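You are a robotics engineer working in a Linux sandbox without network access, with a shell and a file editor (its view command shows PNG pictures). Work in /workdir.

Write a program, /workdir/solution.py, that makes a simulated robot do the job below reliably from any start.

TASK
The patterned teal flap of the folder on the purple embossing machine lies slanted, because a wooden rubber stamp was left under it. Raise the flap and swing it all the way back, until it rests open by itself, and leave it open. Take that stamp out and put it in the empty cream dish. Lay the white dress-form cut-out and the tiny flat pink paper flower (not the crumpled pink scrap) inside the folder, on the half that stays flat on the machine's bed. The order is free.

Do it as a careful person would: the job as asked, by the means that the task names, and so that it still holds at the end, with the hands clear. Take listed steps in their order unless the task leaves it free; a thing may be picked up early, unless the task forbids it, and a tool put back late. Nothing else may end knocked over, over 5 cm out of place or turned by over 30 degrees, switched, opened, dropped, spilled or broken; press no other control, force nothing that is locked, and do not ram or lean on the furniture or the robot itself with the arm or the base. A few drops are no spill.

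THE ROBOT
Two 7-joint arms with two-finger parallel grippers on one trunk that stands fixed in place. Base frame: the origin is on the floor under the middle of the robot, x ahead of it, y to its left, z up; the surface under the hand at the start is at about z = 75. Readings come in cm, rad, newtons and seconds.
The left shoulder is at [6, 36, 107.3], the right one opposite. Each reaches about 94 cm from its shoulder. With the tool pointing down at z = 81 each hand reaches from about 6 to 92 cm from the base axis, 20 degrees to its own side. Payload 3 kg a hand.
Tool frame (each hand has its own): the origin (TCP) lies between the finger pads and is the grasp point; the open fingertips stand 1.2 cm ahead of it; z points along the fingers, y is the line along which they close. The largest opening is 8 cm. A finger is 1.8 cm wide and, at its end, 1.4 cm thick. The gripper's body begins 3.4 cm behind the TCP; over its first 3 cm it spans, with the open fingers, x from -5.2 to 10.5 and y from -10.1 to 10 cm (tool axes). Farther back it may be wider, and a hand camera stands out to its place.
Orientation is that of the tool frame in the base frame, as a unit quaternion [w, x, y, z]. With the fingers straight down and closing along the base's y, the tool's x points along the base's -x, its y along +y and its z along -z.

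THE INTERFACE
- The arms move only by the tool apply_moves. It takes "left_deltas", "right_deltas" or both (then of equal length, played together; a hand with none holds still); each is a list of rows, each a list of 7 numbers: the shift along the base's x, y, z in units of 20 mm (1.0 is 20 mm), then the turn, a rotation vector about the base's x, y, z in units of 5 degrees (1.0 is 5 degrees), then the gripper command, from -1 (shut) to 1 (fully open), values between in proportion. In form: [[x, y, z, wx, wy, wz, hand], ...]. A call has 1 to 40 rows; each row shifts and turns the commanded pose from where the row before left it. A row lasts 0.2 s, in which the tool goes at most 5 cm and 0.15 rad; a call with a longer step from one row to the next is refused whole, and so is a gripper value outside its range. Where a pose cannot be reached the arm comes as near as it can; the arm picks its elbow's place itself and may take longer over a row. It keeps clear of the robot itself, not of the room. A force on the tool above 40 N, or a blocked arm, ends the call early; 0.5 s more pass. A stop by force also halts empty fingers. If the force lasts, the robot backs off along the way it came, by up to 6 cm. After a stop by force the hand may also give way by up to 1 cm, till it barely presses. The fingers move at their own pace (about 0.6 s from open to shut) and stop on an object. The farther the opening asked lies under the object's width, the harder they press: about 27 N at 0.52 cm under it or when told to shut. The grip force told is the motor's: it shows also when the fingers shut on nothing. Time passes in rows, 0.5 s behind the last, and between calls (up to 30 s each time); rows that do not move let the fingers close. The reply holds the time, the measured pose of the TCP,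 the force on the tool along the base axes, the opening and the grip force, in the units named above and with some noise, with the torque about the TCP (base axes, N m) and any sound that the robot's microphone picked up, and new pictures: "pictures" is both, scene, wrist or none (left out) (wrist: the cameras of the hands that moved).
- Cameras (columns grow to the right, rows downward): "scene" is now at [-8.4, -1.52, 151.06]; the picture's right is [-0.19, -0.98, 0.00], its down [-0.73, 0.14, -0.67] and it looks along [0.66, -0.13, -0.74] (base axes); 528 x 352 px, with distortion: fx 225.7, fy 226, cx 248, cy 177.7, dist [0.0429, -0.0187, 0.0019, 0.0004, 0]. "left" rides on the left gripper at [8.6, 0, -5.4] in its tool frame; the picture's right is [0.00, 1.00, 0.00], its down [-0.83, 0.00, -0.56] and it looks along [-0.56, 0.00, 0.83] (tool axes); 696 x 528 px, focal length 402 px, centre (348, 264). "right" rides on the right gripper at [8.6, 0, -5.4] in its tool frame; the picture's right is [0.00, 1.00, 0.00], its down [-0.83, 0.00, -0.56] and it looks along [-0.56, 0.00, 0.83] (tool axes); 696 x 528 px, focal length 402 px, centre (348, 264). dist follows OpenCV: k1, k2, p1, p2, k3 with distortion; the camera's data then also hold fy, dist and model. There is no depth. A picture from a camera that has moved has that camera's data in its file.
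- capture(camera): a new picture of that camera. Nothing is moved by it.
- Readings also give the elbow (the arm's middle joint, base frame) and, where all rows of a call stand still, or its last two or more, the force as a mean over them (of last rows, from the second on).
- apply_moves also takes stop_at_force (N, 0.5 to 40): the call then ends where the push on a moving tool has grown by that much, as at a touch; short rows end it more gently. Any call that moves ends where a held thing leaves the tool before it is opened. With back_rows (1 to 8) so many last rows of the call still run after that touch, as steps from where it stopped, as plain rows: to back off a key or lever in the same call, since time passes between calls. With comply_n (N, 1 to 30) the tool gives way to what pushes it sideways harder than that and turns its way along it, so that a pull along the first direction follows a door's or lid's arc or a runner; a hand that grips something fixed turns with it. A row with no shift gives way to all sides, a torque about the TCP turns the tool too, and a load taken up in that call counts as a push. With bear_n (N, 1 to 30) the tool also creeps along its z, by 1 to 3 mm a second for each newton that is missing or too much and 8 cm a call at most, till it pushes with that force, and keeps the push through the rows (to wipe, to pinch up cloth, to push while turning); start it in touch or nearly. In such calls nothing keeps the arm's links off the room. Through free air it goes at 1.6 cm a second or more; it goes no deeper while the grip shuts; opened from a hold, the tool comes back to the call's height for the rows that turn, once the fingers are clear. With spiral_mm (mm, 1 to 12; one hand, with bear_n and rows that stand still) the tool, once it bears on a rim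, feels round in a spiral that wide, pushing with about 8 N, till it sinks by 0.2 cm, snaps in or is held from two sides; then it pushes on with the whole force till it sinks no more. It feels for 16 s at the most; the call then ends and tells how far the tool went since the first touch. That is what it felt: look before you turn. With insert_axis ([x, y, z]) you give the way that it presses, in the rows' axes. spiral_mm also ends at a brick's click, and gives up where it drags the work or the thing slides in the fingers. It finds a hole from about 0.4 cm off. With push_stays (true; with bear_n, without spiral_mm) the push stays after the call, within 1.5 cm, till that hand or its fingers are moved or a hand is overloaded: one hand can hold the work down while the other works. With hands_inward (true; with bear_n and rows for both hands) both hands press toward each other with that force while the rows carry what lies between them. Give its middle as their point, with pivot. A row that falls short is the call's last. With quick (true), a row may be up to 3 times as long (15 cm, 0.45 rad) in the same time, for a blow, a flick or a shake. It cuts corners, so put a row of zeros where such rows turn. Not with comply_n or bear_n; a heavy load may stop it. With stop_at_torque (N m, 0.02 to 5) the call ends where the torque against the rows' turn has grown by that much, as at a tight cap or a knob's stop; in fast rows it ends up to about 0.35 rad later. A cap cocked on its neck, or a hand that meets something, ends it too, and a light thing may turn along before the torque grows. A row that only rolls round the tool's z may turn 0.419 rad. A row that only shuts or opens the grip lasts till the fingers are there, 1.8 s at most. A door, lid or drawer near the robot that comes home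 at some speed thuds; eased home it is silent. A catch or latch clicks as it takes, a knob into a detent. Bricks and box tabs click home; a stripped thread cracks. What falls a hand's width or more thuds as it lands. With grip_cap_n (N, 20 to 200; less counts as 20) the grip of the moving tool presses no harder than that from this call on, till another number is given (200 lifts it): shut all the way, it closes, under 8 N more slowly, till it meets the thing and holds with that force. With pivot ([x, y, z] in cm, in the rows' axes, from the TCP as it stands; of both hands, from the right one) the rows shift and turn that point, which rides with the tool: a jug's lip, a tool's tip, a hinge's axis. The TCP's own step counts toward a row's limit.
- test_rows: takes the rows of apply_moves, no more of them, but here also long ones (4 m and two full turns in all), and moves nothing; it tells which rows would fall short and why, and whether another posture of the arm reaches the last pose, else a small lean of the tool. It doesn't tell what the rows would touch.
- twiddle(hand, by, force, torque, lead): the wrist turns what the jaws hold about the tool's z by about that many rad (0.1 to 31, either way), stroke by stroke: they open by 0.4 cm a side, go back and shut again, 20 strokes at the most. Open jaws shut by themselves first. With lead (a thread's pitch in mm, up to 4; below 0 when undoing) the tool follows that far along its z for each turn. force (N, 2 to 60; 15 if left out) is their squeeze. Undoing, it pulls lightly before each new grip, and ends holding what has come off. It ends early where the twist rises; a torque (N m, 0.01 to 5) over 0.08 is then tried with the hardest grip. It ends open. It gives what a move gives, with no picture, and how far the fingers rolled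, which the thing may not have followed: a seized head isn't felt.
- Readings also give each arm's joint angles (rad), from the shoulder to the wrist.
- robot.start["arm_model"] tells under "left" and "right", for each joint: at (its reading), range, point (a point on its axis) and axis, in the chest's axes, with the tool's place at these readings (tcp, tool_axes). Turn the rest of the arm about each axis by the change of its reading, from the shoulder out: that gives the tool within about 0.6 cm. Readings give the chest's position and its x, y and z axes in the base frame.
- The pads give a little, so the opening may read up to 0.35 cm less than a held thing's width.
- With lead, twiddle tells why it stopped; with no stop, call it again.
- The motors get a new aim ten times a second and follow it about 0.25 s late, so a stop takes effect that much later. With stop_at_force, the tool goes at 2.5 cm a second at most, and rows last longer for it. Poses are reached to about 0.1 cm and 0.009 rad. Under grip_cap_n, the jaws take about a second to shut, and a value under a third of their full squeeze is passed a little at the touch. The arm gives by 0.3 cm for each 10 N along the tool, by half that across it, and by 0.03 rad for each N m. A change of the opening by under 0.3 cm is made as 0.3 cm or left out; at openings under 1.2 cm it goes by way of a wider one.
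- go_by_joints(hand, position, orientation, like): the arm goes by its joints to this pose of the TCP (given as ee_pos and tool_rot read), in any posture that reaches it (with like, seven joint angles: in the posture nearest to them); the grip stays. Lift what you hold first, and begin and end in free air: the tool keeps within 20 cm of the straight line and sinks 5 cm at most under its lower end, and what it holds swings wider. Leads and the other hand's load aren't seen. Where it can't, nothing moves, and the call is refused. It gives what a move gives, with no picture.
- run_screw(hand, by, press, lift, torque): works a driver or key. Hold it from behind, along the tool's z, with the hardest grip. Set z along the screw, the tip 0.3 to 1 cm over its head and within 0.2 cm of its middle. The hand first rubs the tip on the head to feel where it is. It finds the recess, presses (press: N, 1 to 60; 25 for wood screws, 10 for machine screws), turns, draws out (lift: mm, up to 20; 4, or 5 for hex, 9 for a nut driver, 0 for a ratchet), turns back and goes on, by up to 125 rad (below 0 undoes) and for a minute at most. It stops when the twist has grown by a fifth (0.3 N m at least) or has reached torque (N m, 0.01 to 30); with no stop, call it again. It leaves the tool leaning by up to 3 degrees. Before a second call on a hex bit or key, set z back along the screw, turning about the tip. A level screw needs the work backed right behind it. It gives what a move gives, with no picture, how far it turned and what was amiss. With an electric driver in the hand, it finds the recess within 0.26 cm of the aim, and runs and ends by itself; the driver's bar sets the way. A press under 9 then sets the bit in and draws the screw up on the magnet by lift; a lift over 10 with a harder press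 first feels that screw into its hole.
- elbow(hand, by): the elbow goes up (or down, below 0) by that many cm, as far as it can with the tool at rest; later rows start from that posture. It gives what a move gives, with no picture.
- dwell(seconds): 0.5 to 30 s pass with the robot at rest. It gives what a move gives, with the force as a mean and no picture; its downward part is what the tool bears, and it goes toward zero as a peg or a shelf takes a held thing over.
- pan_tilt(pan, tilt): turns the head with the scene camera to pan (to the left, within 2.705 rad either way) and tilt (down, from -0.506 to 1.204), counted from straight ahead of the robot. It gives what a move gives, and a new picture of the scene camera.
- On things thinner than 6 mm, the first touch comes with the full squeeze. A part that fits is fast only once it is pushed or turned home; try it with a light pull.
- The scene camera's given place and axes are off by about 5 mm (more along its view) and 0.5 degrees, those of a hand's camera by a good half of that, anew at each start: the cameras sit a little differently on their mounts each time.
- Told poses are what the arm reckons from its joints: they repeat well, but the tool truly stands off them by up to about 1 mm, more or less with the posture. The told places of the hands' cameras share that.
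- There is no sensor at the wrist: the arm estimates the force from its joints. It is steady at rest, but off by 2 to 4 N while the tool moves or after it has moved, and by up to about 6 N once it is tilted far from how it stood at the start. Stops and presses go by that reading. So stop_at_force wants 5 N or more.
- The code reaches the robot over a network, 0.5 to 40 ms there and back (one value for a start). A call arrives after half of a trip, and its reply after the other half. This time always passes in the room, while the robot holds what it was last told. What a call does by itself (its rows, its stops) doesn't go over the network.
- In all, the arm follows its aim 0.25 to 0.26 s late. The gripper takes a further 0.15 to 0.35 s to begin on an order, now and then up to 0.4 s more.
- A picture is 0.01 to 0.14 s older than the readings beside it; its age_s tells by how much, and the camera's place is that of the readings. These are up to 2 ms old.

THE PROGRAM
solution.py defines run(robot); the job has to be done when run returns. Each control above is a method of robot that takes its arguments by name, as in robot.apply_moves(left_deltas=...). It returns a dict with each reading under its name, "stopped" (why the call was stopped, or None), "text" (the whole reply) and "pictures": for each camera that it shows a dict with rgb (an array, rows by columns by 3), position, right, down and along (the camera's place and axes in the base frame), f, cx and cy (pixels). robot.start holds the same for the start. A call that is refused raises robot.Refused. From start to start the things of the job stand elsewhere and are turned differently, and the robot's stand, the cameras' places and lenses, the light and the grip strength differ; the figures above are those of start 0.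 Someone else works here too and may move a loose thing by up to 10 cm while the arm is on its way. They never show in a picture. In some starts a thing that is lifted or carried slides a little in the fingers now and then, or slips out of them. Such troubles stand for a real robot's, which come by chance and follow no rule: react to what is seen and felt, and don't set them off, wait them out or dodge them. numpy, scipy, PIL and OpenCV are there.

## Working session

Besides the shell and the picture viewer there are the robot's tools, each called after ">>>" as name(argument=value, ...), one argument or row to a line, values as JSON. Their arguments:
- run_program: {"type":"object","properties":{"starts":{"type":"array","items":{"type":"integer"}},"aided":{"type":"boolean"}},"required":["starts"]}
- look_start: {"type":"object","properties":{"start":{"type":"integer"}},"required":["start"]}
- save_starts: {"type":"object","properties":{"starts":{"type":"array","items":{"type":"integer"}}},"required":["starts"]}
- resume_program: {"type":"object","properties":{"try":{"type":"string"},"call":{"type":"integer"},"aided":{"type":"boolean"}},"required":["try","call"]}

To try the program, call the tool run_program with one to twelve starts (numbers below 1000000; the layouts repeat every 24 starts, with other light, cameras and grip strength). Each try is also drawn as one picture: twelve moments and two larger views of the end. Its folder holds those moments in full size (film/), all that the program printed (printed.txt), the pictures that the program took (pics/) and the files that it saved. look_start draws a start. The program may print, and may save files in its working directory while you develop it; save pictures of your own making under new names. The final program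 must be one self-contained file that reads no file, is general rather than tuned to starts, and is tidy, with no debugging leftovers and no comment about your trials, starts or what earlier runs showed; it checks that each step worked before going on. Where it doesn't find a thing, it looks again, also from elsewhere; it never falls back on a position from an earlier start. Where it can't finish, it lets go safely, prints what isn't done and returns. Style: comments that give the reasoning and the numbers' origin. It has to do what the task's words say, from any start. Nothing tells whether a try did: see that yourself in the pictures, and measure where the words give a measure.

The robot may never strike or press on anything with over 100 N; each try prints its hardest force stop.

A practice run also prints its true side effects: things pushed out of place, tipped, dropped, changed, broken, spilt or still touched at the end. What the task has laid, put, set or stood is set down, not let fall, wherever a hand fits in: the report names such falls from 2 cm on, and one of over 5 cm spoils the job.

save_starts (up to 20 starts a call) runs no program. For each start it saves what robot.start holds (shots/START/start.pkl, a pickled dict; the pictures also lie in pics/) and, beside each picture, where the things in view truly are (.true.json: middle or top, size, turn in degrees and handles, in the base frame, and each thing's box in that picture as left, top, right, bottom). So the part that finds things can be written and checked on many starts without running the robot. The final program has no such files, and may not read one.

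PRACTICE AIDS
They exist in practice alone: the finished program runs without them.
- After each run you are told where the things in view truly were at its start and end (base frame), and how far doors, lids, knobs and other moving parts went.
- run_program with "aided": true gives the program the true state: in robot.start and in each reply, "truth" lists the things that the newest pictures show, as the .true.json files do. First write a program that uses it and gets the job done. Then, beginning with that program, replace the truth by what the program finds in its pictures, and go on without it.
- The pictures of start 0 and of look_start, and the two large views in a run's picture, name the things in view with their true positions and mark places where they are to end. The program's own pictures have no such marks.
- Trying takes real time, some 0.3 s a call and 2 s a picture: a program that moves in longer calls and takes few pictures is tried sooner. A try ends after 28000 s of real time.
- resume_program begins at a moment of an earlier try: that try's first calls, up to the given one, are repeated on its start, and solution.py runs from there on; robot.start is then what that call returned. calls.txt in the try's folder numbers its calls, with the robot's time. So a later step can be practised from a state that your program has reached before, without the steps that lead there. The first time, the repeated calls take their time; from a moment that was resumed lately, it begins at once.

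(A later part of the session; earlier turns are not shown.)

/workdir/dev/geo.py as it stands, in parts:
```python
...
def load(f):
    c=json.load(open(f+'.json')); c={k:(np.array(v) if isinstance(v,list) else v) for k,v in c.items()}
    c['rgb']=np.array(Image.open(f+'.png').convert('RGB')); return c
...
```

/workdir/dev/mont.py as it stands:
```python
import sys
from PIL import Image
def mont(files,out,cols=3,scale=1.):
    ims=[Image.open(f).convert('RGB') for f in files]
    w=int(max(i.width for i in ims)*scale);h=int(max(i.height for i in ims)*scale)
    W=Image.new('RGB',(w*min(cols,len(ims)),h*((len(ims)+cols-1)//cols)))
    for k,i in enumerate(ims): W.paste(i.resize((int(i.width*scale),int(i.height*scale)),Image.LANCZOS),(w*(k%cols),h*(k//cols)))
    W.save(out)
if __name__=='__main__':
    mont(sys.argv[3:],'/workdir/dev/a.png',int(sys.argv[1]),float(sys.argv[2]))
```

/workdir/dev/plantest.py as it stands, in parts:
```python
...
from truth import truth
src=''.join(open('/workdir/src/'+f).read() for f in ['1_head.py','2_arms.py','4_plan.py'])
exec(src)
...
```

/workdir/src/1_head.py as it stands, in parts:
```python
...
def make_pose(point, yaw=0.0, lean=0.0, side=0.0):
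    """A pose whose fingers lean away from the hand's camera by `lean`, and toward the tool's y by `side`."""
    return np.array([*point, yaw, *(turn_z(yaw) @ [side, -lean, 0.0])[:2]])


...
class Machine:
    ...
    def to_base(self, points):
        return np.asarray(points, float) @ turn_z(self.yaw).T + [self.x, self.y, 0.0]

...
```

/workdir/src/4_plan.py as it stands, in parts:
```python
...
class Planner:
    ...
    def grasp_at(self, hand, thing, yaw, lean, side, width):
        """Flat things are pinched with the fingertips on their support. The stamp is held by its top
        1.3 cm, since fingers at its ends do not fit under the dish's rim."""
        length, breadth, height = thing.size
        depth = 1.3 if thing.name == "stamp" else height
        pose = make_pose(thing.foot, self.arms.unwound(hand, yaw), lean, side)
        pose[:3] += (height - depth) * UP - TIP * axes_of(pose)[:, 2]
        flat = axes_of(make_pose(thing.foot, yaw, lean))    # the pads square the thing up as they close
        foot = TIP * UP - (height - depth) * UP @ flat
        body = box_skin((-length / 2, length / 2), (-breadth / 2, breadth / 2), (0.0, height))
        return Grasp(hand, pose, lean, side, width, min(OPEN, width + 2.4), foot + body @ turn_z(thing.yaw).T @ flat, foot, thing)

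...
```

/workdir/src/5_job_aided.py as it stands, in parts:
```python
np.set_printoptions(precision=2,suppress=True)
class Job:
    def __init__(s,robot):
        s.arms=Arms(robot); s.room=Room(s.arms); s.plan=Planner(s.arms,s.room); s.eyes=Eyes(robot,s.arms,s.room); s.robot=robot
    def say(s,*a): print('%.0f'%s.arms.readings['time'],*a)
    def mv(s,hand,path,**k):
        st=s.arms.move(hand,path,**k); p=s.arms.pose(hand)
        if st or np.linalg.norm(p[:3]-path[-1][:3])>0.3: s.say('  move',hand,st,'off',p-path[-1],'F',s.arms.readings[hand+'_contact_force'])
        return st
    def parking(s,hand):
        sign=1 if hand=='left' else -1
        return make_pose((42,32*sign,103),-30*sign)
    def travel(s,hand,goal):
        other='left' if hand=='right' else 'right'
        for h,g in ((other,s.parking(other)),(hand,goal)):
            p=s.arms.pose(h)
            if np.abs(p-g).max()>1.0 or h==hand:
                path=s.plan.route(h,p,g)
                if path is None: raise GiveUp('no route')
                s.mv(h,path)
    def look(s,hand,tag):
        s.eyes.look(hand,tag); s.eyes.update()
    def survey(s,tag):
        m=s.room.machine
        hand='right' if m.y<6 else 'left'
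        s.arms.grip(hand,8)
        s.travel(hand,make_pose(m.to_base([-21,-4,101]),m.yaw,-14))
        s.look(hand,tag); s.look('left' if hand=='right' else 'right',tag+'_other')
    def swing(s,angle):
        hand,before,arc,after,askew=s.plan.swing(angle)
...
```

>>> run_program(
  starts=[7],
  aided=true,
)

```text
start 7: the program ran to its end; ended at 157 s after 112 calls; force stops 0; side effects: none; picture: runs/007_start7/film.png
truly, at the start (base frame, cm): embossing folder lid middle [81.1, -12.2, 81.4], turned to 20.5 degrees (shut 0.0, open 150.0); rubber stamp middle [80.9, -15.5, 80.2], turned -90.0 degrees; dish top [75.3, 3.6, 75.7], turned 93.0 degrees; chipboard dress form middle [56.8, -15.0, 75.2], turned -90.0 degrees; embossing folder top [80.9, -12.5, 78.9], turned -90.0 degrees; paper flower middle [56.0, -7.0, 75.3], turned -90.0 degrees; punch lever middle [66.8, -32.5, 80.6], turned to -0.0 degrees (shut 0.0, open 20.0); card strip middle [60.5, -23.5, 75.0], turned -86.0 degrees; circle punch middle [63.5, -34.5, 77.5], turned -90.0 degrees; bead tub middle [58.0, 4.0, 77.8], turned -90.0 degrees; card kit pack middle [66.2, -47.9, 75.6], turned -110.0 degrees; paper pad middle [61.4, -50.4, 75.2], turned -110.0 degrees; crumpled paper scrap middle [80.4, -28.8, 76.0]; embosser bed middle [81.1, -12.5, 78.5], slid to -0.0 (shut 0.0, open 22.8); bead dish middle [75.3, 3.6, 76.6], turned 93.0 degrees; cream rosette middle [73.6, -47.7, 76.7]
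truly, at the end (base frame, cm): embossing folder lid middle [81.1, -0.1, 82.4], turned to 150.0 degrees (shut 0.0, open 150.0); rubber stamp middle [75.2, 3.6, 77.4], turned -137.0 degrees; dish top [75.3, 3.6, 75.7], turned 93.0 degrees; chipboard dress form middle [84.9, -16.4, 79.0], turned -90.0 degrees; embossing folder top [80.9, -12.5, 78.9], turned -90.0 degrees; paper flower middle [77.1, -10.2, 79.1], turned -89.0 degrees; punch lever middle [66.8, -32.5, 80.6], turned to -0.0 degrees (shut 0.0, open 20.0); punch ram middle [66.5, -32.5, 78.6], slid to -0.0 (shut 0.0, open 1.6); card strip middle [60.5, -23.5, 75.0], turned -86.0 degrees; circle punch middle [63.5, -34.5, 77.5], turned -90.0 degrees; card blank middle [40.0, -55.0, 75.0], turned -90.0 degrees; paper pad middle [61.4, -50.4, 75.2], turned -110.0 degrees; card kit pack middle [66.2, -47.9, 75.6], turned -110.0 degrees; bead tub middle [58.0, 4.0, 77.8], turned -90.0 degrees; cream rosette middle [73.6, -47.7, 76.7]
truly, parts that move: embossing folder lid turns from 0 (shut) to 150 (open) degrees: 20.5 at the start, 20.5 to 150 on the way, 150 at the end; punch lever turns from 0 (shut) to 20 (open) degrees: -0 at the start, -0 to -0 on the way, -0 at the end; embosser bed slides from 0 (shut) to 228 (open) mm: -0 at the start, -0 to -0 on the way, 0 at the end; embosser crank turns from 0 (shut) to 360 (open) degrees: -0 at the start, -0 to -0 on the way, 0 at the end; embosser roller turns from 0 (shut) to 360 (open) degrees: -0 at the start, -0 to -0 on the way, 0 at the end; punch ram slides from 0 (shut) to 16 (open) mm: -0 at the start, -0 to -0 on the way, -0 at the end
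77.4], 'size': [5.8, 3.2, 2.6], 'yaw': -137.0, 'tilt': 2, 'foot_top_z': [76.0, 78.8]}
60 swing left [76.6  -3.97 90.94  0.64 -9.14 -8.03] [ 76.6    4.58  85.05   2.53 -34.76  -8.52]
   moved embossing folder lid [81.1, -4.8, 85.6] -> [81.1, -0.1, 82.4] None None 150.0 t 80.4
80 flap 150.0
92 grasp form right [ 57.3 -15.   76.2   0.    0.    0. ]
97   move right stopped in row 8 (right hand): the force on the tool changed by as much as was asked; the commanded pose now lies on the row's line, as far along as the tool got off [ 0.01 -0.06  0.62 -0.23 -0.11  0.  ] F [1.7, -0.6, 1.1]
102 closed 2.52 20.3 [0.9, -0.9, 0.8]
   moved chipboard dress form [56.8, -15.0, 75.2] -> [56.8, -15.0, 80.2] -91.0 0 None t 103.3
103 lifted 2.52
   moved chipboard dress form [56.8, -15.0, 80.2] -> [79.4, -15.3, 80.2] -90.0 0 None t 106.4
106 over 2.52 [ 79.8 -15.2  80.1   0.    0.    0. ]
108   move right stopped in row 6 (right hand): the force on the tool changed by as much as was asked; the commanded pose now lies on the row's line, as far along as the tool got off [ 0.    0.    0.53 -0.23 -0.11  0.11] F [-1.8, -0.4, 0.7]
   moved chipboard dress form [79.4, -15.3, 80.2] -> [79.3, -15.2, 79.0] -91.0 0 None t 108.2
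114 laid {'name': 'chipboard dress form', 'centre': [79.3, -15.2, 79.0], 'size': [2.9, 8.4, 0.3], 'yaw': -91.0, 'tilt': 0, 'foot_top_z': [78.9, 79.2]}
126 grasp flower right [56.  -7.  76.2 60.   0.   0. ]
133   move right stopped in row 7 (right hand): the force on the tool changed by as much as was asked; the commanded pose now lies on the row's line, as far along as the tool got off [-0.03  0.03  0.64  0.1  -0.1  -0.06] F [1.6, -1.4, 1.2]
138 closed 1.73 20.5 [0.4, -0.8, 1.0]
   moved paper flower [56.0, -7.0, 75.3] -> [55.9, -7.0, 80.3] -89.0 1 None t 139.8
140 lifted 1.73
   moved paper flower [55.9, -7.0, 80.3] -> [77.0, -10.2, 80.3] -89.0 0 None t 142.7
143 over 1.73 [ 77.1 -10.2  80.1  60.    0.    0. ]
144   move right stopped in row 6 (right hand): the force on the tool changed by as much as was asked; the commanded pose now lies on the row's line, as far along as the tool got off [ 0.06  0.03  0.52 -0.25  0.24  0.27] F [1.0, -1.5, 0.3]
   moved paper flower [77.0, -10.2, 80.3] -> [77.1, -10.2, 79.1] -89.0 0 None t 144.4
   moved chipboard dress form [79.3, -15.2, 79.0] -> [84.9, -16.4, 79.0] -90.0 0 None t 149.4
149 laid {'name': 'paper flower', 'centre': [77.1, -10.2, 79.1], 'size': [2.0, 1.9, 0.5], 'yaw': -89.0, 'tilt': 0, 'foot_top_z': [78.9, 79.4]}
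```

```bash
cd /workdir; cat runs/007_start7/printed.txt | head -30 | cut -c1-220; cat > dev/show.py <<'E'
import sys,pickle,glob,json,os,numpy as np
from mont import mont
def entries(run):
    log=pickle.load(open(run+'/log.pkl','rb'))
    files=sorted(f for f in glob.glob(run+'/pics/*.png') if not os.path.basename(f).startswith('000_'))
    assert len(files)==len(log),(run,len(files),len(log))
    for e,f in zip(log,files): e['file']=f
    return log
if __name__=='__main__':
    log=entries(sys.argv[1]); fs=[]
    for t in sys.argv[4:]:
        fs+=[log[int(t)]['file']] if t.isdigit() else [e['file'] for e in log if e['tag']==t]
    print([os.path.basename(f) for f in fs])
    mont(fs,'/workdir/dev/a.png',int(sys.argv[2]),float(sys.argv[3]))
E
python3 dev/show.py runs/007_start7 4 0.7 first hover_stamp over_stamp after_stamp down_form over_form over_flower put_flower after_flower flower_done flower_done_other upright
```

```text
6 swing right [ 76.6  -17.23  83.24  -2.92  39.72  -8.68] [ 76.6   -3.38  90.84   0.84 -11.92  -8.06]
   moved embossing folder lid [81.1, -12.2, 81.4] -> [81.1, -4.9, 85.6] None None 99.2 t 26.0
26 flap 99.2
35 grasp stamp right [ 80.69 -15.67  81.37   0.     8.   -10.  ]
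42 closed 5.81 41.7 [-0.3, -1.0, 1.6]
   moved rubber stamp [80.9, -15.5, 80.2] -> [80.9, -15.7, 81.9] -90.0 0 None t 42.7
43 lifted 5.81
   moved rubber stamp [80.9, -15.7, 81.9] -> [75.3, 3.6, 81.3] -135.0 5 None t 48.1
48 over 5.78 [ 75.15   3.75  79.6  -45.    -7.07  -7.07]
   moved rubber stamp [75.3, 3.6, 81.3] -> [75.3, 3.5, 78.4] -135.0 5 None t 50.6
   moved rubber stamp [75.3, 3.5, 78.4] -> [75.2, 3.6, 77.4] -137.0 2 None t 55.3
55 laid {'name': 'rubber stamp', 'centre': [75.2, 3.6, 77.4], 'size': [5.8, 3.2, 2.6], 'yaw': -137.0, 'tilt': 2, 'foot_top_z': [76.0, 78.8]}
60 swing left [76.6  -3.97 90.94  0.64 -9.14 -8.03] [ 76.6    4.58  85.05   2.53 -34.76  -8.52]
   moved embossing folder lid [81.1, -4.8, 85.6] -> [81.1, -0.1, 82.4] None None 150.0 t 80.4
80 flap 150.0
92 grasp form right [ 57.3 -15.   76.2   0.    0.    0. ]
97   move right stopped in row 8 (right hand): the force on the tool changed by as much as was asked; the commanded pose now lies on the row's line, as far along as the tool got off [ 0.01 -0.06  0.62 -0.23 -0.11  0.  ] 
102 closed 2.52 20.3 [0.9, -0.9, 0.8]
   moved chipboard dress form [56.8, -15.0, 75.2] -> [56.8, -15.0, 80.2] -91.0 0 None t 103.3
103 lifted 2.52
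   moved chipboard dress form [56.8, -15.0, 80.2] -> [79.4, -15.3, 80.2] -90.0 0 None t 106.4
106 over 2.52 [ 79.8 -15.2  80.1   0.    0.    0. ]
108   move right stopped in row 6 (right hand): the force on the tool changed by as much as was asked; the commanded pose now lies on the row's line, as far along as the tool got off [ 0.    0.    0.53 -0.23 -0.11  0.11]
   moved chipboard dress form [79.4, -15.3, 80.2] -> [79.3, -15.2, 79.0] -91.0 0 None t 108.2
114 laid {'name': 'chipboard dress form', 'centre': [79.3, -15.2, 79.0], 'size': [2.9, 8.4, 0.3], 'yaw': -91.0, 'tilt': 0, 'foot_top_z': [78.9, 79.2]}
126 grasp flower right [56.  -7.  76.2 60.   0.   0. ]
133   move right stopped in row 7 (right hand): the force on the tool changed by as much as was asked; the commanded pose now lies on the row's line, as far along as the tool got off [-0.03  0.03  0.64  0.1  -0.1  -0.06]
138 closed 1.73 20.5 [0.4, -0.8, 1.0]
   moved paper flower [56.0, -7.0, 75.3] -> [55.9, -7.0, 80.3] -89.0 1 None t 139.8
140 lifted 1.73
['005_right.png', '030_right.png', '040_right.png', '048_right.png', '085_right.png', '091_right.png', '121_right.png', '123_right.png', '128_right.png', '132_right.png', '133_left.png', '025_right.png']
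```

View /workdir/dev/a.png

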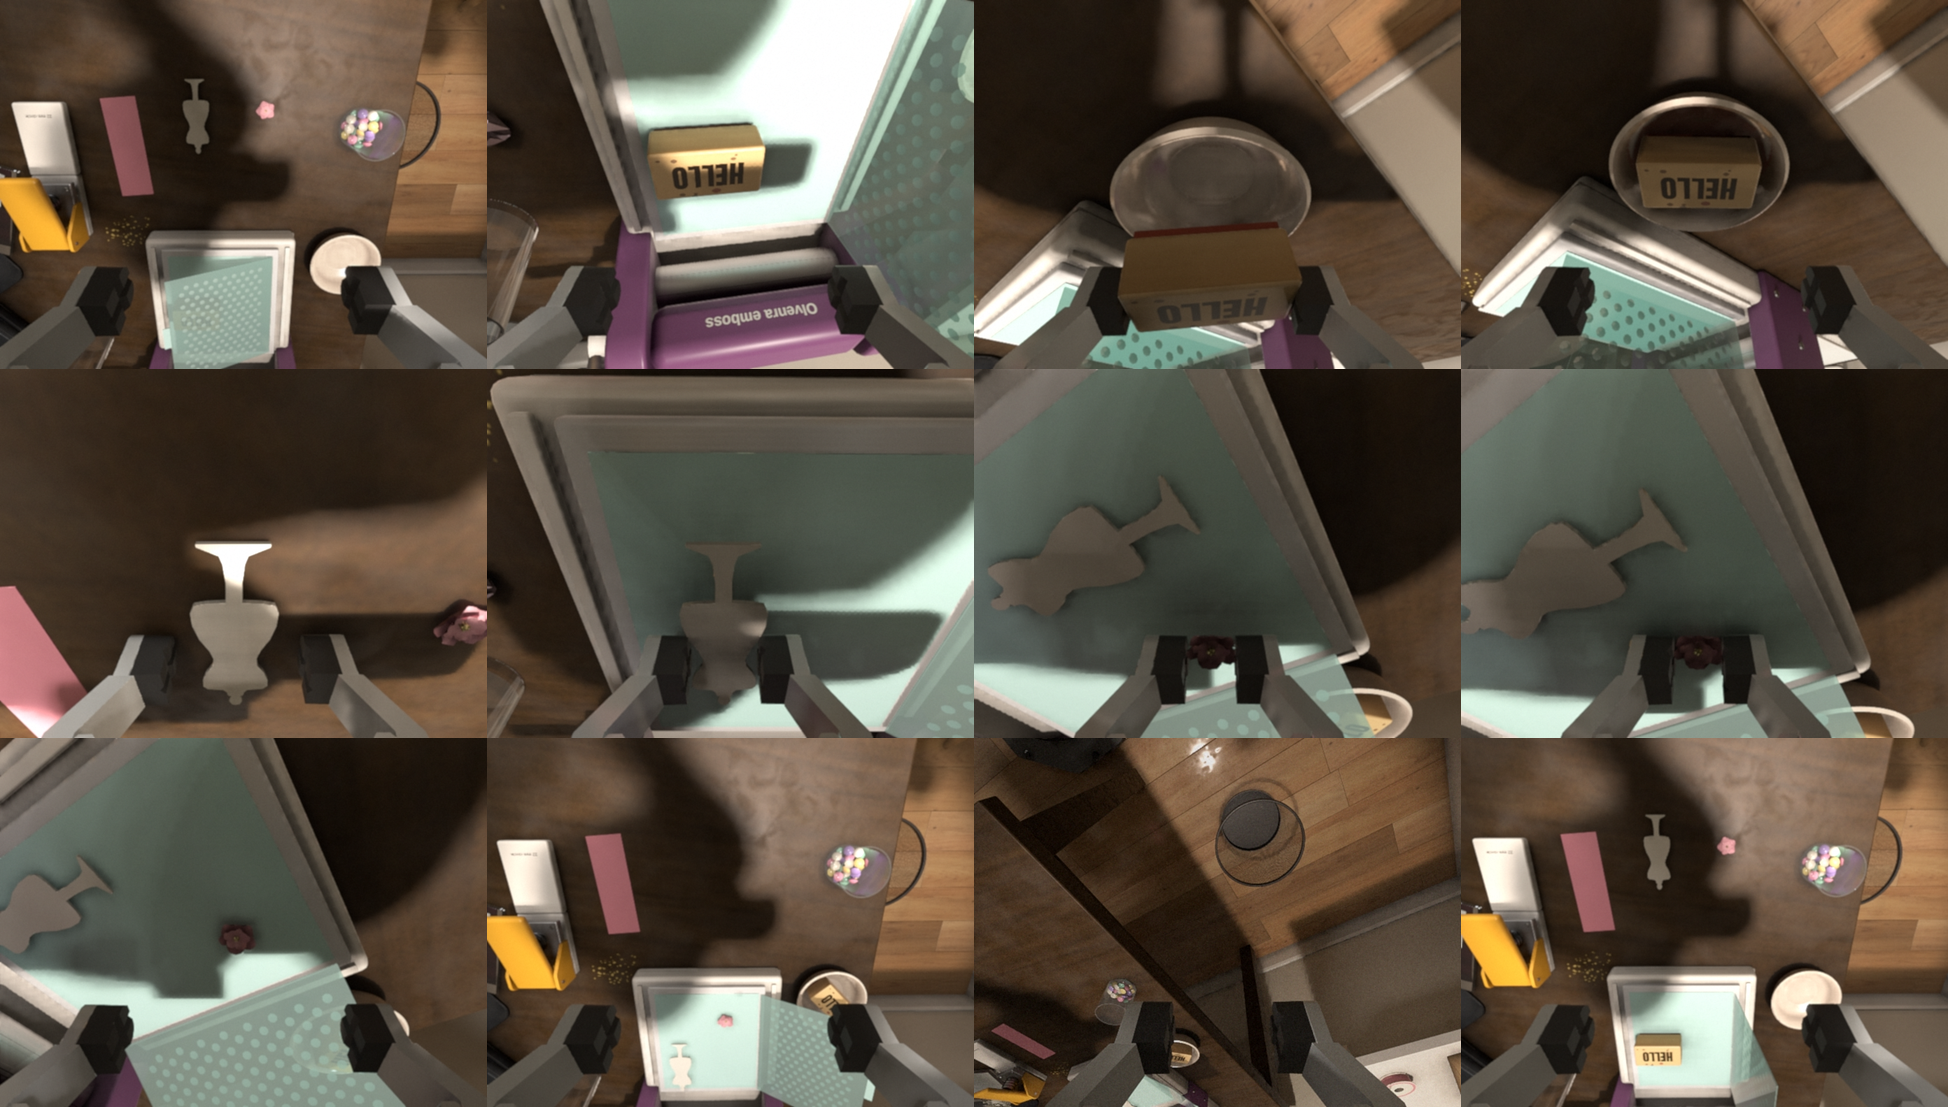

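```bash
cd /workdir/src; python3 - <<'E'
s=open('5_job_aided.py').read()
s=s.replace("np.set_printoptions(precision=2,suppress=True)","np.set_printoptions(precision=2,suppress=True)\nimport builtins\ndef print(*a):\n    with open('out.txt','a') as f: builtins.print(*a,file=f)\n")
s=s.replace("return make_pose((42,32*sign,103),-30*sign)","return make_pose((46,30*sign,104),-42*sign,12)")
s=s.replace("""        s.look(hand,tag); s.look('left' if hand=='right' else 'right',tag+'_other')""","""        s.look(hand,tag); s.look('left' if hand=='right' else 'right',tag+'_other')
        s.travel(hand,make_pose(m.to_base([-12,-5,99]),m.yaw,-5)); s.look(hand,tag+'_near')""")
s=s.replace("s.say('  move',hand,st,","s.say('  move',hand,st and st[:110],")
open('5_job_aided.py','w').write(s)
s=open('4_plan.py').read()
s=s.replace("1.3 cm, since","1.1 cm, since").replace("depth = 1.3 if","depth = 1.1 if")
open('4_plan.py','w').write(s)
E
cat 1_head.py 2_arms.py 3_truth.py 4_plan.py 5_job_aided.py > ../solution.py
```

```text
(no output)
```

>>> run_program(
  starts=[3,8,14,17,22,1],
  aided=true,
)

```text
start 3: the program ran to its end; ended at 174 s after 124 calls; force stops 0; side effects: none; picture: runs/008_start3/film.png
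truly, at the start (base frame, cm): embossing folder lid middle [86.1, -12.2, 81.4], turned to 20.5 degrees (shut 0.0, open 150.0); rubber stamp middle [85.9, -15.5, 80.2], turned -90.0 degrees; dish top [78.1, 3.6, 75.7], turned -176.0 degrees; chipboard dress form middle [61.8, -15.0, 75.2], turned -90.0 degrees; embossing folder top [85.9, -12.5, 78.9], turned -90.0 degrees; paper flower middle [61.0, -7.0, 75.3], turned -90.0 degrees; bead tub middle [63.0, 4.0, 77.8], turned -90.0 degrees; bead dish middle [78.1, 3.6, 76.6], turned -176.0 degrees; punch lever middle [71.8, -32.5, 80.6], turned to -0.0 degrees (shut 0.0, open 20.0); card strip middle [65.5, -23.5, 75.0], turned -86.0 degrees; circle punch middle [68.5, -34.5, 77.5], turned -90.0 degrees
truly, at the end (base frame, cm): embossing folder lid middle [86.1, -0.1, 82.4], turned to 150.0 degrees (shut 0.0, open 150.0); rubber stamp middle [78.0, 3.4, 77.4], turned -124.0 degrees; dish top [78.1, 3.6, 75.7], turned -176.0 degrees; chipboard dress form middle [84.3, -15.1, 79.0], turned -90.0 degrees; embossing folder top [85.9, -12.5, 78.9], turned -90.0 degrees; paper flower middle [82.1, -10.2, 79.1], turned -89.0 degrees; punch lever middle [71.8, -32.5, 80.6], turned to -0.0 degrees (shut 0.0, open 20.0); card strip middle [65.5, -23.5, 75.0], turned -86.0 degrees; punch ram middle [71.5, -32.5, 78.6], slid to -0.0 (shut 0.0, open 1.6); circle punch middle [68.5, -34.5, 77.5], turned -90.0 degrees; card blank middle [45.0, -55.0, 75.0], turned -90.0 degrees; paper pad middle [66.4, -50.4, 75.2], turned -110.0 degrees; bead tub middle [63.0, 4.0, 77.8], turned -90.0 degrees; card kit pack middle [71.2, -47.9, 75.6], turned -110.0 degrees
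truly, parts that move: embossing folder lid turns from 0 (shut) to 150 (open) degrees: 20.5 at the start, 20.5 to 150 on the way, 150 at the end; punch lever turns from 0 (shut) to 20 (open) degrees: -0 at the start, -0 to -0 on the way, -0 at the end; embosser bed slides from 0 (shut) to 228 (open) mm: -0 at the start, -0 to -0 on the way, 0 at the end; embosser roller turns from 0 (shut) to 360 (open) degrees: -0 at the start, -0 to -0 on the way, 0 at the end; embosser crank turns from 0 (shut) to 360 (open) degrees: -0 at the start, -0 to -0 on the way, 0 at the end; punch ram slides from 0 (shut) to 16 (open) mm: -0 at the start, -0 to -0 on the way, -0 at the end

start 8: the program ran to its end; ended at 153 s after 123 calls; force stops 0; side effects: none; picture: runs/008_start8/film.png
truly, at the start (base frame, cm): embossing folder lid middle [81.1, 7.8, 81.4], turned to 20.5 degrees (shut 0.0, open 150.0); rubber stamp middle [80.9, 4.5, 80.2], turned -90.0 degrees; dish top [65.3, 13.8, 75.7], turned 173.0 degrees; chipboard dress form middle [56.8, 5.0, 75.2], turned -90.0 degrees; embossing folder top [80.9, 7.5, 78.9], turned -90.0 degrees; paper flower middle [56.0, 13.0, 75.3], turned -90.0 degrees; bead tub middle [58.0, 24.0, 77.8], turned -90.0 degrees; punch lever middle [66.8, -12.5, 80.6], turned to -0.0 degrees (shut 0.0, open 20.0); circle punch middle [63.5, -14.5, 77.5], turned -90.0 degrees; bead dish middle [65.3, 13.8, 76.6], turned 173.0 degrees; card strip middle [60.5, -3.5, 75.0], turned -86.0 degrees; card kit pack middle [66.2, -27.9, 75.6], turned -109.0 degrees; paper pad middle [61.4, -30.4, 75.2], turned -109.0 degrees
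truly, at the end (base frame, cm): embossing folder lid middle [81.1, 19.9, 82.4], turned to 150.0 degrees (shut 0.0, open 150.0); rubber stamp middle [65.3, 13.6, 77.4], turned -91.0 degrees; dish top [65.3, 13.8, 75.7], turned 172.0 degrees; chipboard dress form middle [79.2, 4.8, 79.0], turned -90.0 degrees; embossing folder top [80.9, 7.5, 78.9], turned -90.0 degrees; paper flower middle [77.1, 9.8, 79.1], turned -75.0 degrees; bead tub middle [58.0, 24.0, 77.8], turned -90.0 degrees; card blank middle [40.0, -35.0, 75.0], turned -90.0 degrees; paper pad middle [61.4, -30.4, 75.2], turned -109.0 degrees; card kit pack middle [66.2, -27.9, 75.6], turned -109.0 degrees; punch lever middle [66.8, -12.5, 80.6], turned to -0.0 degrees (shut 0.0, open 20.0); punch ram middle [66.5, -12.5, 78.6], slid to -0.0 (shut 0.0, open 1.6); bead dish middle [65.3, 13.8, 76.6], turned 172.0 degrees; circle punch middle [63.5, -14.5, 77.5], turned -90.0 degrees; cream rosette middle [73.6, -27.7, 76.7]; blush rosette middle [77.2, -31.0, 78.6]
truly, parts that move: embossing folder lid turns from 0 (shut) to 150 (open) degrees: 20.5 at the start, 20.5 to 150 on the way, 150 at the end; punch lever turns from 0 (shut) to 20 (open) degrees: -0 at the start, -0 to -0 on the way, -0 at the end; embosser bed slides from 0 (shut) to 228 (open) mm: -0 at the start, -0 to -0 on the way, 0 at the end; punch ram slides from 0 (shut) to 16 (open) mm: -0 at the start, -0 to -0 on the way, -0 at the end; embosser roller turns from 0 (shut) to 360 (open) degrees: -0 at the start, -0 to -0 on the way, 0 at the end; embosser crank turns from 0 (shut) to 360 (open) degrees: -0 at the start, -0 to -0 on the way, 0 at the end

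start 14: the program ran to its end; ended at 173 s after 124 calls; force stops 1, the hardest at 40 N; side effects: none; picture: runs/008_start14/film.png
truly, at the start (base frame, cm): embossing folder lid middle [81.1, -2.2, 81.4], turned to 20.5 degrees (shut 0.0, open 150.0); rubber stamp middle [80.9, -5.5, 80.2], turned -90.0 degrees; dish top [70.6, 14.9, 75.7], turned 25.0 degrees; chipboard dress form middle [56.8, -5.0, 75.2], turned -90.0 degrees; embossing folder top [80.9, -2.5, 78.9], turned -90.0 degrees; paper flower middle [56.0, 3.0, 75.3], turned -90.0 degrees; punch lever middle [66.8, -22.5, 80.6], turned to -0.0 degrees (shut 0.0, open 20.0); circle punch middle [63.5, -24.5, 77.5], turned -90.0 degrees; paper pad middle [61.4, -40.4, 75.2], turned -110.0 degrees; card kit pack middle [66.2, -37.9, 75.6], turned -110.0 degrees; card strip middle [60.5, -13.5, 75.0], turned -86.0 degrees; cream rosette middle [73.6, -37.7, 76.7]; blush rosette middle [77.2, -41.0, 78.6]; card blank middle [40.0, -45.0, 75.0], turned -90.0 degrees; powder jar lid middle [77.8, -42.0, 77.6], turned -90.0 degrees; embossing powder jar middle [77.8, -42.0, 76.6], turned -90.0 degrees
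truly, at the end (base frame, cm): embossing folder lid middle [81.1, 9.9, 82.4], turned to 150.0 degrees (shut 0.0, open 150.0); rubber stamp middle [70.7, 14.9, 77.5], turned -123.0 degrees; dish top [70.6, 14.9, 75.7], turned 25.0 degrees; chipboard dress form middle [79.3, -5.2, 79.0], turned -90.0 degrees; embossing folder top [80.9, -2.5, 78.9], turned -90.0 degrees; paper flower middle [77.2, -0.2, 79.1], turned -88.0 degrees; punch lever middle [66.8, -22.5, 80.6], turned to -0.0 degrees (shut 0.0, open 20.0); card blank middle [40.0, -45.0, 75.0], turned -90.0 degrees; bead tub middle [58.0, 14.0, 77.8], turned -90.0 degrees; punch ram middle [66.5, -22.5, 78.6], slid to -0.0 (shut 0.0, open 1.6); paper pad middle [61.4, -40.4, 75.2], turned -110.0 degrees; circle punch middle [63.5, -24.5, 77.5], turned -90.0 degrees; card kit pack middle [66.2, -37.9, 75.6], turned -110.0 degrees; card strip middle [60.5, -13.5, 75.0], turned -86.0 degrees; cream rosette middle [73.6, -37.7, 76.7]; bead dish middle [70.6, 14.9, 76.6], turned 25.0 degrees
truly, parts that move: embossing folder lid turns from 0 (shut) to 150 (open) degrees: 20.5 at the start, 19.4 to 150 on the way, 150 at the end; punch lever turns from 0 (shut) to 20 (open) degrees: -0 at the start, -0 to -0 on the way, -0 at the end; embosser bed slides from 0 (shut) to 228 (open) mm: -0 at the start, -0 to -0 on the way, -0 at the end; embosser crank turns from 0 (shut) to 360 (open) degrees: -0 at the start, -0 to -0 on the way, -0 at the end; embosser roller turns from 0 (shut) to 360 (open) degrees: -0 at the start, -0 to -0 on the way, -0 at the end; punch ram slides from 0 (shut) to 16 (open) mm: -0 at the start, -0 to -0 on the way, -0 at the end

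start 17: the program ran to its end; ended at 187 s after 126 calls; force stops 0; side effects: none; picture: runs/008_start17/film.png
truly, at the start (base frame, cm): embossing folder lid middle [81.1, -2.2, 81.4], turned to 20.5 degrees (shut 0.0, open 150.0); rubber stamp middle [80.9, -5.5, 80.2], turned -90.0 degrees; dish top [73.8, 14.5, 75.7], turned -164.0 degrees; chipboard dress form middle [56.8, -5.0, 75.2], turned -90.0 degrees; embossing folder top [80.9, -2.5, 78.9], turned -90.0 degrees; paper flower middle [56.0, 3.0, 75.3], turned -90.0 degrees; punch lever middle [66.8, -22.5, 80.6], turned to -0.0 degrees (shut 0.0, open 20.0); punch ram middle [66.5, -22.5, 78.6], slid to -0.0 (shut 0.0, open 1.6); bead tub middle [58.0, 14.0, 77.8], turned -90.0 degrees; card strip middle [60.5, -13.5, 75.0], turned -86.0 degrees; circle punch middle [63.5, -24.5, 77.5], turned -90.0 degrees; paper pad middle [61.4, -40.4, 75.2], turned -110.0 degrees; card kit pack middle [66.2, -37.9, 75.6], turned -110.0 degrees; bead dish middle [73.8, 14.5, 76.6], turned -164.0 degrees
truly, at the end (base frame, cm): embossing folder lid middle [81.1, 9.9, 82.4], turned to 150.0 degrees (shut 0.0, open 150.0); rubber stamp middle [73.7, 14.4, 77.4], turned -119.0 degrees; dish top [73.8, 14.5, 75.7], turned -164.0 degrees; chipboard dress form middle [79.3, -5.2, 79.0], turned -90.0 degrees; embossing folder top [80.9, -2.5, 78.9], turned -90.0 degrees; paper flower middle [77.1, -0.2, 79.1], turned -89.0 degrees; punch lever middle [66.8, -22.5, 80.6], turned to -0.0 degrees (shut 0.0, open 20.0); card blank middle [40.0, -45.0, 75.0], turned -90.0 degrees; bead tub middle [58.0, 14.0, 77.8], turned -90.0 degrees; punch ram middle [66.5, -22.5, 78.6], slid to -0.0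 (shut 0.0, open 1.6); paper pad middle [61.4, -40.4, 75.2], turned -110.0 degrees; circle punch middle [63.5, -24.5, 77.5], turned -90.0 degrees; card kit pack middle [66.2, -37.9, 75.6], turned -110.0 degrees; card strip middle [60.5, -13.5, 75.0], turned -86.0 degrees; cream rosette middle [73.6, -37.7, 76.7]; blush rosette middle [77.2, -41.0, 78.6]
truly, parts that move: embossing folder lid turns from 0 (shut) to 150 (open) degrees: 20.5 at the start, 20.5 to 150 on the way, 150 at the end; punch lever turns from 0 (shut) to 20 (open) degrees: -0 at the start, -0 to -0 on the way, -0 at the end; punch ram slides from 0 (shut) to 16 (open) mm: -0 at the start, -0 to -0 on the way, -0 at the end; embosser bed slides from 0 (shut) to 228 (open) mm: -0 at the start, -0 to -0 on the way, -0 at the end; embosser roller turns from 0 (shut) to 360 (open) degrees: -0 at the start, -0 to -0 on the way, -0 at the end; embosser crank turns from 0 (shut) to 360 (open) degrees: -0 at the start, -0 to -0 on the way, -0 at the end

start 22: the program ran to its end; ended at 187 s after 151 calls; force stops 1, the hardest at 40 N; side effects: none; picture: runs/008_start22/film.png
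truly, at the start (base frame, cm): embossing folder lid middle [76.1, -7.2, 81.4], turned to 20.5 degrees (shut 0.0, open 150.0); rubber stamp middle [75.9, -10.5, 80.2], turned -90.0 degrees; dish top [59.8, -1.9, 75.7], turned -9.0 degrees; chipboard dress form middle [51.8, -10.0, 75.2], turned -90.0 degrees; embossing folder top [75.9, -7.5, 78.9], turned -90.0 degrees; paper flower middle [51.0, -2.0, 75.3], turned -90.0 degrees; punch lever middle [61.8, -27.5, 80.6], turned to -0.0 degrees (shut 0.0, open 20.0); circle punch middle [58.5, -29.5, 77.5], turned -90.0 degrees; cream rosette middle [68.6, -42.7, 76.7]; card kit pack middle [61.2, -42.9, 75.6], turned -110.0 degrees; blush rosette middle [72.2, -46.0, 78.6]; paper pad middle [56.4, -45.4, 75.2], turned -110.0 degrees; card strip middle [55.5, -18.5, 75.0], turned -86.0 degrees; crumpled paper scrap middle [75.4, -23.8, 76.0]; powder jar lid middle [72.8, -47.0, 77.6], turned -90.0 degrees; pearl paint cap middle [78.2, -50.8, 83.2], turned 10.0 degrees
truly, at the end (base frame, cm): embossing folder lid middle [76.1, 4.9, 82.4], turned to 150.0 degrees (shut 0.0, open 150.0); rubber stamp middle [59.9, -2.1, 77.4], turned -89.0 degrees; dish top [59.8, -1.9, 75.7], turned -9.0 degrees; chipboard dress form middle [74.2, -10.3, 79.0], turned -90.0 degrees; embossing folder top [75.9, -7.5, 78.9], turned -90.0 degrees; paper flower middle [72.1, -5.3, 79.1], turned -59.0 degrees; punch lever middle [61.8, -27.5, 80.6], turned to -0.0 degrees (shut 0.0, open 20.0); punch ram middle [61.5, -27.5, 78.6], slid to -0.0 (shut 0.0, open 1.6); circle punch middle [58.5, -29.5, 77.5], turned -90.0 degrees; card strip middle [55.5, -18.5, 75.0], turned -86.0 degrees; paper pad middle [56.4, -45.4, 75.2], turned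 -110.0 degrees; bead tub middle [53.0, 9.0, 77.8], turned -90.0 degrees; card kit pack middle [61.2, -42.9, 75.6], turned -110.0 degrees; card blank middle [35.0, -50.0, 75.0], turned -90.0 degrees; cream rosette middle [68.6, -42.7, 76.7]; blush rosette middle [72.2, -46.0, 78.6]
truly, parts that move: embossing folder lid turns from 0 (shut) to 150 (open) degrees: 20.5 at the start, 20.5 to 150 on the way, 150 at the end; punch lever turns from 0 (shut) to 20 (open) degrees: -0 at the start, -0 to -0 on the way, -0 at the end; embosser bed slides from 0 (shut) to 228 (open) mm: -0 at the start, -0 to 0.1 on the way, 0.1 at the end; embosser roller turns from 0 (shut) to 360 (open) degrees: -0 at the start, -0 to 0.2 on the way, 0.2 at the end; embosser crank turns from 0 (shut) to 360 (open) degrees: -0 at the start, -0 to 0.4 on the way, 0.4 at the end; punch ram slides from 0 (shut) to 16 (open) mm: -0 at the start, -0 to -0 on the way, -0 at the end

start 1: the program ran to its end; ended at 161 s after 124 calls; force stops 0; side effects: none; picture: runs/008_start1/film.png
truly, at the start (base frame, cm): embossing folder lid middle [76.1, -2.2, 81.4], turned to 20.5 degrees (shut 0.0, open 150.0); rubber stamp middle [75.9, -5.5, 80.2], turned -90.0 degrees; dish top [62.8, 16.0, 75.7], turned -83.0 degrees; chipboard dress form middle [51.8, -5.0, 75.2], turned -90.0 degrees; embossing folder top [75.9, -2.5, 78.9], turned -90.0 degrees; punch lever middle [61.8, -22.5, 80.6], turned to -0.0 degrees (shut 0.0, open 20.0); bead dish middle [62.8, 16.0, 76.6], turned -83.0 degrees; bead tub middle [53.0, 14.0, 77.8], turned -90.0 degrees; circle punch middle [58.5, -24.5, 77.5], turned -90.0 degrees; pearl paint cap middle [78.2, -45.8, 83.2], turned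 10.0 degrees; embosser crank middle [88.5, -15.2, 87.7], turned to -0.0 degrees (shut 0.0, open 360.0); blush rosette middle [72.2, -41.0, 78.6]; pearl paint cap middle [76.3, -47.8, 83.2], turned -30.0 degrees; cream rosette middle [68.6, -37.7, 76.7]; card kit pack middle [61.2, -37.9, 75.6], turned -110.0 degrees; powder jar lid middle [72.8, -42.0, 77.6], turned -90.0 degrees
truly, at the end (base frame, cm): embossing folder lid middle [76.1, 9.9, 82.4], turned to 150.0 degrees (shut 0.0, open 150.0); rubber stamp middle [62.8, 15.9, 77.4], turned -90.0 degrees; dish top [62.8, 16.0, 75.7], turned -83.0 degrees; chipboard dress form middle [74.2, -5.2, 79.0], turned -90.0 degrees; embossing folder top [75.9, -2.5, 78.9], turned -90.0 degrees; paper flower middle [72.2, -0.2, 79.1], turned -89.0 degrees; punch lever middle [61.8, -22.5, 80.6], turned to -0.0 degrees (shut 0.0, open 20.0); punch ram middle [61.5, -22.5, 78.6], slid to -0.0 (shut 0.0, open 1.6); bead tub middle [53.0, 14.0, 77.8], turned -90.0 degrees; paper pad middle [56.4, -40.4, 75.2], turned -110.0 degrees; circle punch middle [58.5, -24.5, 77.5], turned -90.0 degrees; card kit pack middle [61.2, -37.9, 75.6], turned -110.0 degrees; card blank middle [35.0, -45.0, 75.0], turned -90.0 degrees; card strip middle [55.5, -13.5, 75.0], turned -86.0 degrees; bead dish middle [62.8, 16.0, 76.6], turned -83.0 degrees; cream rosette middle [68.6, -37.7, 76.7]
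truly, parts that move: embossing folder lid turns from 0 (shut) to 150 (open) degrees: 20.5 at the start, 20.5 to 150 on the way, 150 at the end; punch lever turns from 0 (shut) to 20 (open) degrees: -0 at the start, -0 to -0 on the way, -0 at the end; embosser crank turns from 0 (shut) to 360 (open) degrees: -0 at the start, -0 to -0 on the way, 0 at the end; embosser bed slides from 0 (shut) to 228 (open) mm: -0 at the start, -0 to -0 on the way, 0 at the end; embosser roller turns from 0 (shut) to 360 (open) degrees: -0 at the start, -0 to -0 on the way, 0 at the end; punch ram slides from 0 (shut) to 16 (open) mm: -0 at the start, -0 to -0 on the way, -0 at the end
```

```bash
cd /workdir; for s in 14 22; do echo == $s; grep -v -e laid -e 'as much as was' -e '^[0-9]* over' runs/008_start$s/out.txt | cut -c1-200; done; grep -h 'flap ' runs/008*/out.txt | tr '\n' ' '; grep -h ' move ' runs/008_start{1,3,8,17}/out.txt | grep -v 'as much as' | cut -c1-200
```

```text
== 14
8 swing right [76.6  -7.23 83.24 -2.92 39.72 -8.68] [ 76.6    6.62  90.84   2.34 -11.4  -22.16]
   moved rubber stamp [80.9, -5.5, 80.2] -> [84.8, -6.3, 80.2] -56.0 0 None t 11.9
   moved embossing folder lid [81.1, -2.2, 81.3] -> [81.1, 5.2, 85.6] None None 99.4 t 28.2
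28 flap 99.4
39 grasp stamp right [ 84.26  -6.57  81.44  34.    13.46 -27.11]
46 closed 5.8 24.9 [-1.0, 1.4, 3.7]
   moved rubber stamp [84.8, -6.3, 80.2] -> [84.8, -6.3, 83.3] -56.0 0 None t 47.1
47 lifted 5.8
   moved rubber stamp [84.8, -6.3, 83.3] -> [70.7, 15.0, 83.3] -119.0 4 None t 52.3
   moved rubber stamp [70.7, 15.0, 83.3] -> [70.7, 14.8, 78.5] -119.0 3 None t 56.1
   moved rubber stamp [70.7, 14.8, 78.5] -> [70.7, 14.9, 77.5] -123.0 4 None t 61.0
67 swing left [76.6   6.1  90.93  0.67 -9.44 -8.04] [ 76.6   14.58  85.05   2.53 -34.76  -8.52]
   moved embossing folder lid [81.1, 5.2, 85.6] -> [81.1, 9.9, 82.4] None None 150.0 t 87.9
88 flap 150.0
102 grasp form right [57.3 -5.  76.2  0.   0.   0. ]
110 closed 2.5 18.4 [0.2, -0.2, 2.6]
   moved chipboard dress form [56.8, -5.0, 75.2] -> [56.8, -5.1, 80.1] -90.0 0 None t 112.2
112 lifted 2.5
   moved chipboard dress form [56.8, -5.1, 80.1] -> [79.4, -5.2, 80.4] -89.0 3 None t 115.1
   moved chipboard dress form [79.4, -5.2, 80.4] -> [79.3, -5.3, 79.1] -89.0 1 None t 117.2
142 grasp flower right [56.   3.  76.2 60.   0.   0. ]
151 closed 1.78 12.2 [0.7, 0.3, 0.3]
   moved paper flower [56.0, 3.0, 75.3] -> [56.1, 3.0, 80.3] -89.0 0 None t 153.4
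153 lifted 1.75
   moved paper flower [56.1, 3.0, 80.3] -> [77.0, -0.1, 80.3] -89.0 3 None t 156.2
   moved paper flower [77.0, -0.1, 80.3] -> [77.2, -0.2, 79.2] -89.0 3 None t 158.0
== 22
8 swing right [ 71.6  -12.23  83.24  -2.92  39.72  -8.68] [ 71.6    1.62  90.84   0.84 -11.92  -8.06]
   moved embossing folder lid [76.1, -7.2, 81.4] -> [76.1, 0.2, 85.6] None None 100.0 t 27.7
28 flap 100.0
37 grasp stamp right [ 75.9  -10.67  81.59   0.     8.     0.  ]
43 closed 5.82 42.8 [0.1, 0.0, -1.1]
   moved rubber stamp [75.9, -10.5, 80.2] -> [76.0, -10.6, 81.7] -90.0 0 None t 44.3
44 lifted 5.82
   moved rubber stamp [76.0, -10.6, 81.7] -> [59.8, -1.9, 81.4] -90.0 8 None t 47.2
   moved rubber stamp [59.8, -1.9, 81.4] -> [59.9, -2.1, 78.1] -90.0 8 None t 50.1
   moved rubber stamp [59.9, -2.1, 78.1] -> [59.9, -2.1, 77.4] -89.0 7 None t 54.5
60 swing left [ 71.6    1.22  90.91   0.71 -10.03  -8.04] [ 71.6    9.58  85.05   2.53 -34.76  -8.52]
   moved embossing folder lid [76.1, 0.3, 85.6] -> [76.1, 4.9, 82.4] None None 150.0 t 80.0
80 flap 150.0
93 grasp form right [ 52.3 -10.   76.2   0.    0.    0. ]
101 closed 2.51 17.0 [0.0, 0.2, -1.3]
   moved chipboard dress form [51.8, -10.0, 75.2] -> [51.8, -10.0, 80.1] -90.0 0 None t 103.2
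103 lifted 2.51
   moved chipboard dress form [51.8, -10.0, 80.1] -> [74.2, -10.1, 80.1] -90.0 0 None t 106.1
   moved chipboard dress form [74.2, -10.1, 80.1] -> [74.3, -10.2, 79.0] -90.0 0 None t 107.9
123 grasp flower right [51.  -2.  76.2 30.   0.   0. ]
132 closed 2.46 0.1 [0.9, 0.2, 0.7]
135 lifted 0.0
155 grasp flower right [51.  -2.  76.2 30.   0.   0. ]
166 closed 1.79 16.5 [-2.2, 0.0, 1.7]
   moved paper flower [51.0, -2.0, 75.3] -> [50.9, -2.0, 80.3] -89.0 0 None t 167.9
168 lifted 1.79
   moved paper flower [50.9, -2.0, 80.3] -> [72.0, -5.3, 80.3] -60.0 0 None t 170.6
   moved paper flower [72.0, -5.3, 80.3] -> [72.2, -5.3, 79.1] -59.0 0 None t 172.6
28 flap 99.4 83 flap 150.0 28 flap 99.4 88 flap 150.0 28 flap 99.5 100 flap 150.0 28 flap 100.0 80 flap 150.0 29 flap 100.3 86 flap 150.0 29 flap 99.5 76 flap 150.0 
```

```bash
cd /workdir; grep -v 'apply_moves$' runs/008_start22/calls.txt | grep -v capture | head; grep -v 'apply_moves$' runs/008_start14/calls.txt | grep -v capture | head; grep -h 'as much' runs/008_start{22,14}/out.txt | sed 's/stopped in row \([0-9]*\).* off/\1/' | cut -c1-200; python3 dev/show.py runs/008_start22 4 0.7 hover_flower down_flower lifted_flower; cp dev/a.png dev/b.png;  python3 dev/show.py runs/008_start14 4 0.7 flap_before hover_stamp down_stamp lifted_stamp down_flower lifted_flower down_form; python3 dev/mont.py 1 1 dev/b.png dev/a.png
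```

```text
76 98.2 s dwell
103 130.2 s dwell
130 162.0 s dwell
76 107.4 s dwell
103 148.8 s dwell
97   move right 7 [ 0.01 -0.08  0.68 -0.11  0.23 -0.34] F [-1.2, -0.4, -0.4]
108   move right 6 [ 0.04 -0.01  0.55  0.34  0.23 -0.11] F [-0.9, 0.3, -0.8]
129   move right 7 [-0.07  0.01  0.68 -0.2   0.03 -0.11] F [0.4, -0.6, 0.2]
139   move right 6 [ 0.03  0.    0.54  0.   -0.16  0.04] F [0.6, 0.6, -0.8]
161   move right 8 [-0.02 -0.03  0.68  0.27 -0.11 -0.03] F [-0.2, -0.3, 0.0]
173   move right 6 [ 0.11 -0.06  0.56  0.26  0.26  0.02] F [-1.5, -0.8, 0.7]
106   move right 8 [0.   0.06 0.68 0.11 0.23 0.11] F [-1.5, 0.5, 1.6]
117   move right 7 [ 0.06 -0.01  0.67  0.11  0.11 -0.09] F [-0.5, 0.2, 0.5]
148   move right 8 [ 0.04  0.02  0.7   0.26 -0.06  0.1 ] F [0.6, -0.2, -1.3]
158   move right 6 [ 0.06 -0.    0.67  0.16  0.16 -0.15] F [0.6, -0.1, 3.9]
['118_right.png', '149_right.png', '125_right.png', '156_right.png', '129_right.png', '160_right.png']
['011_right.png', '064_left.png', '035_right.png', '039_right.png', '042_right.png', '126_right.png', '129_right.png', '095_right.png']
```

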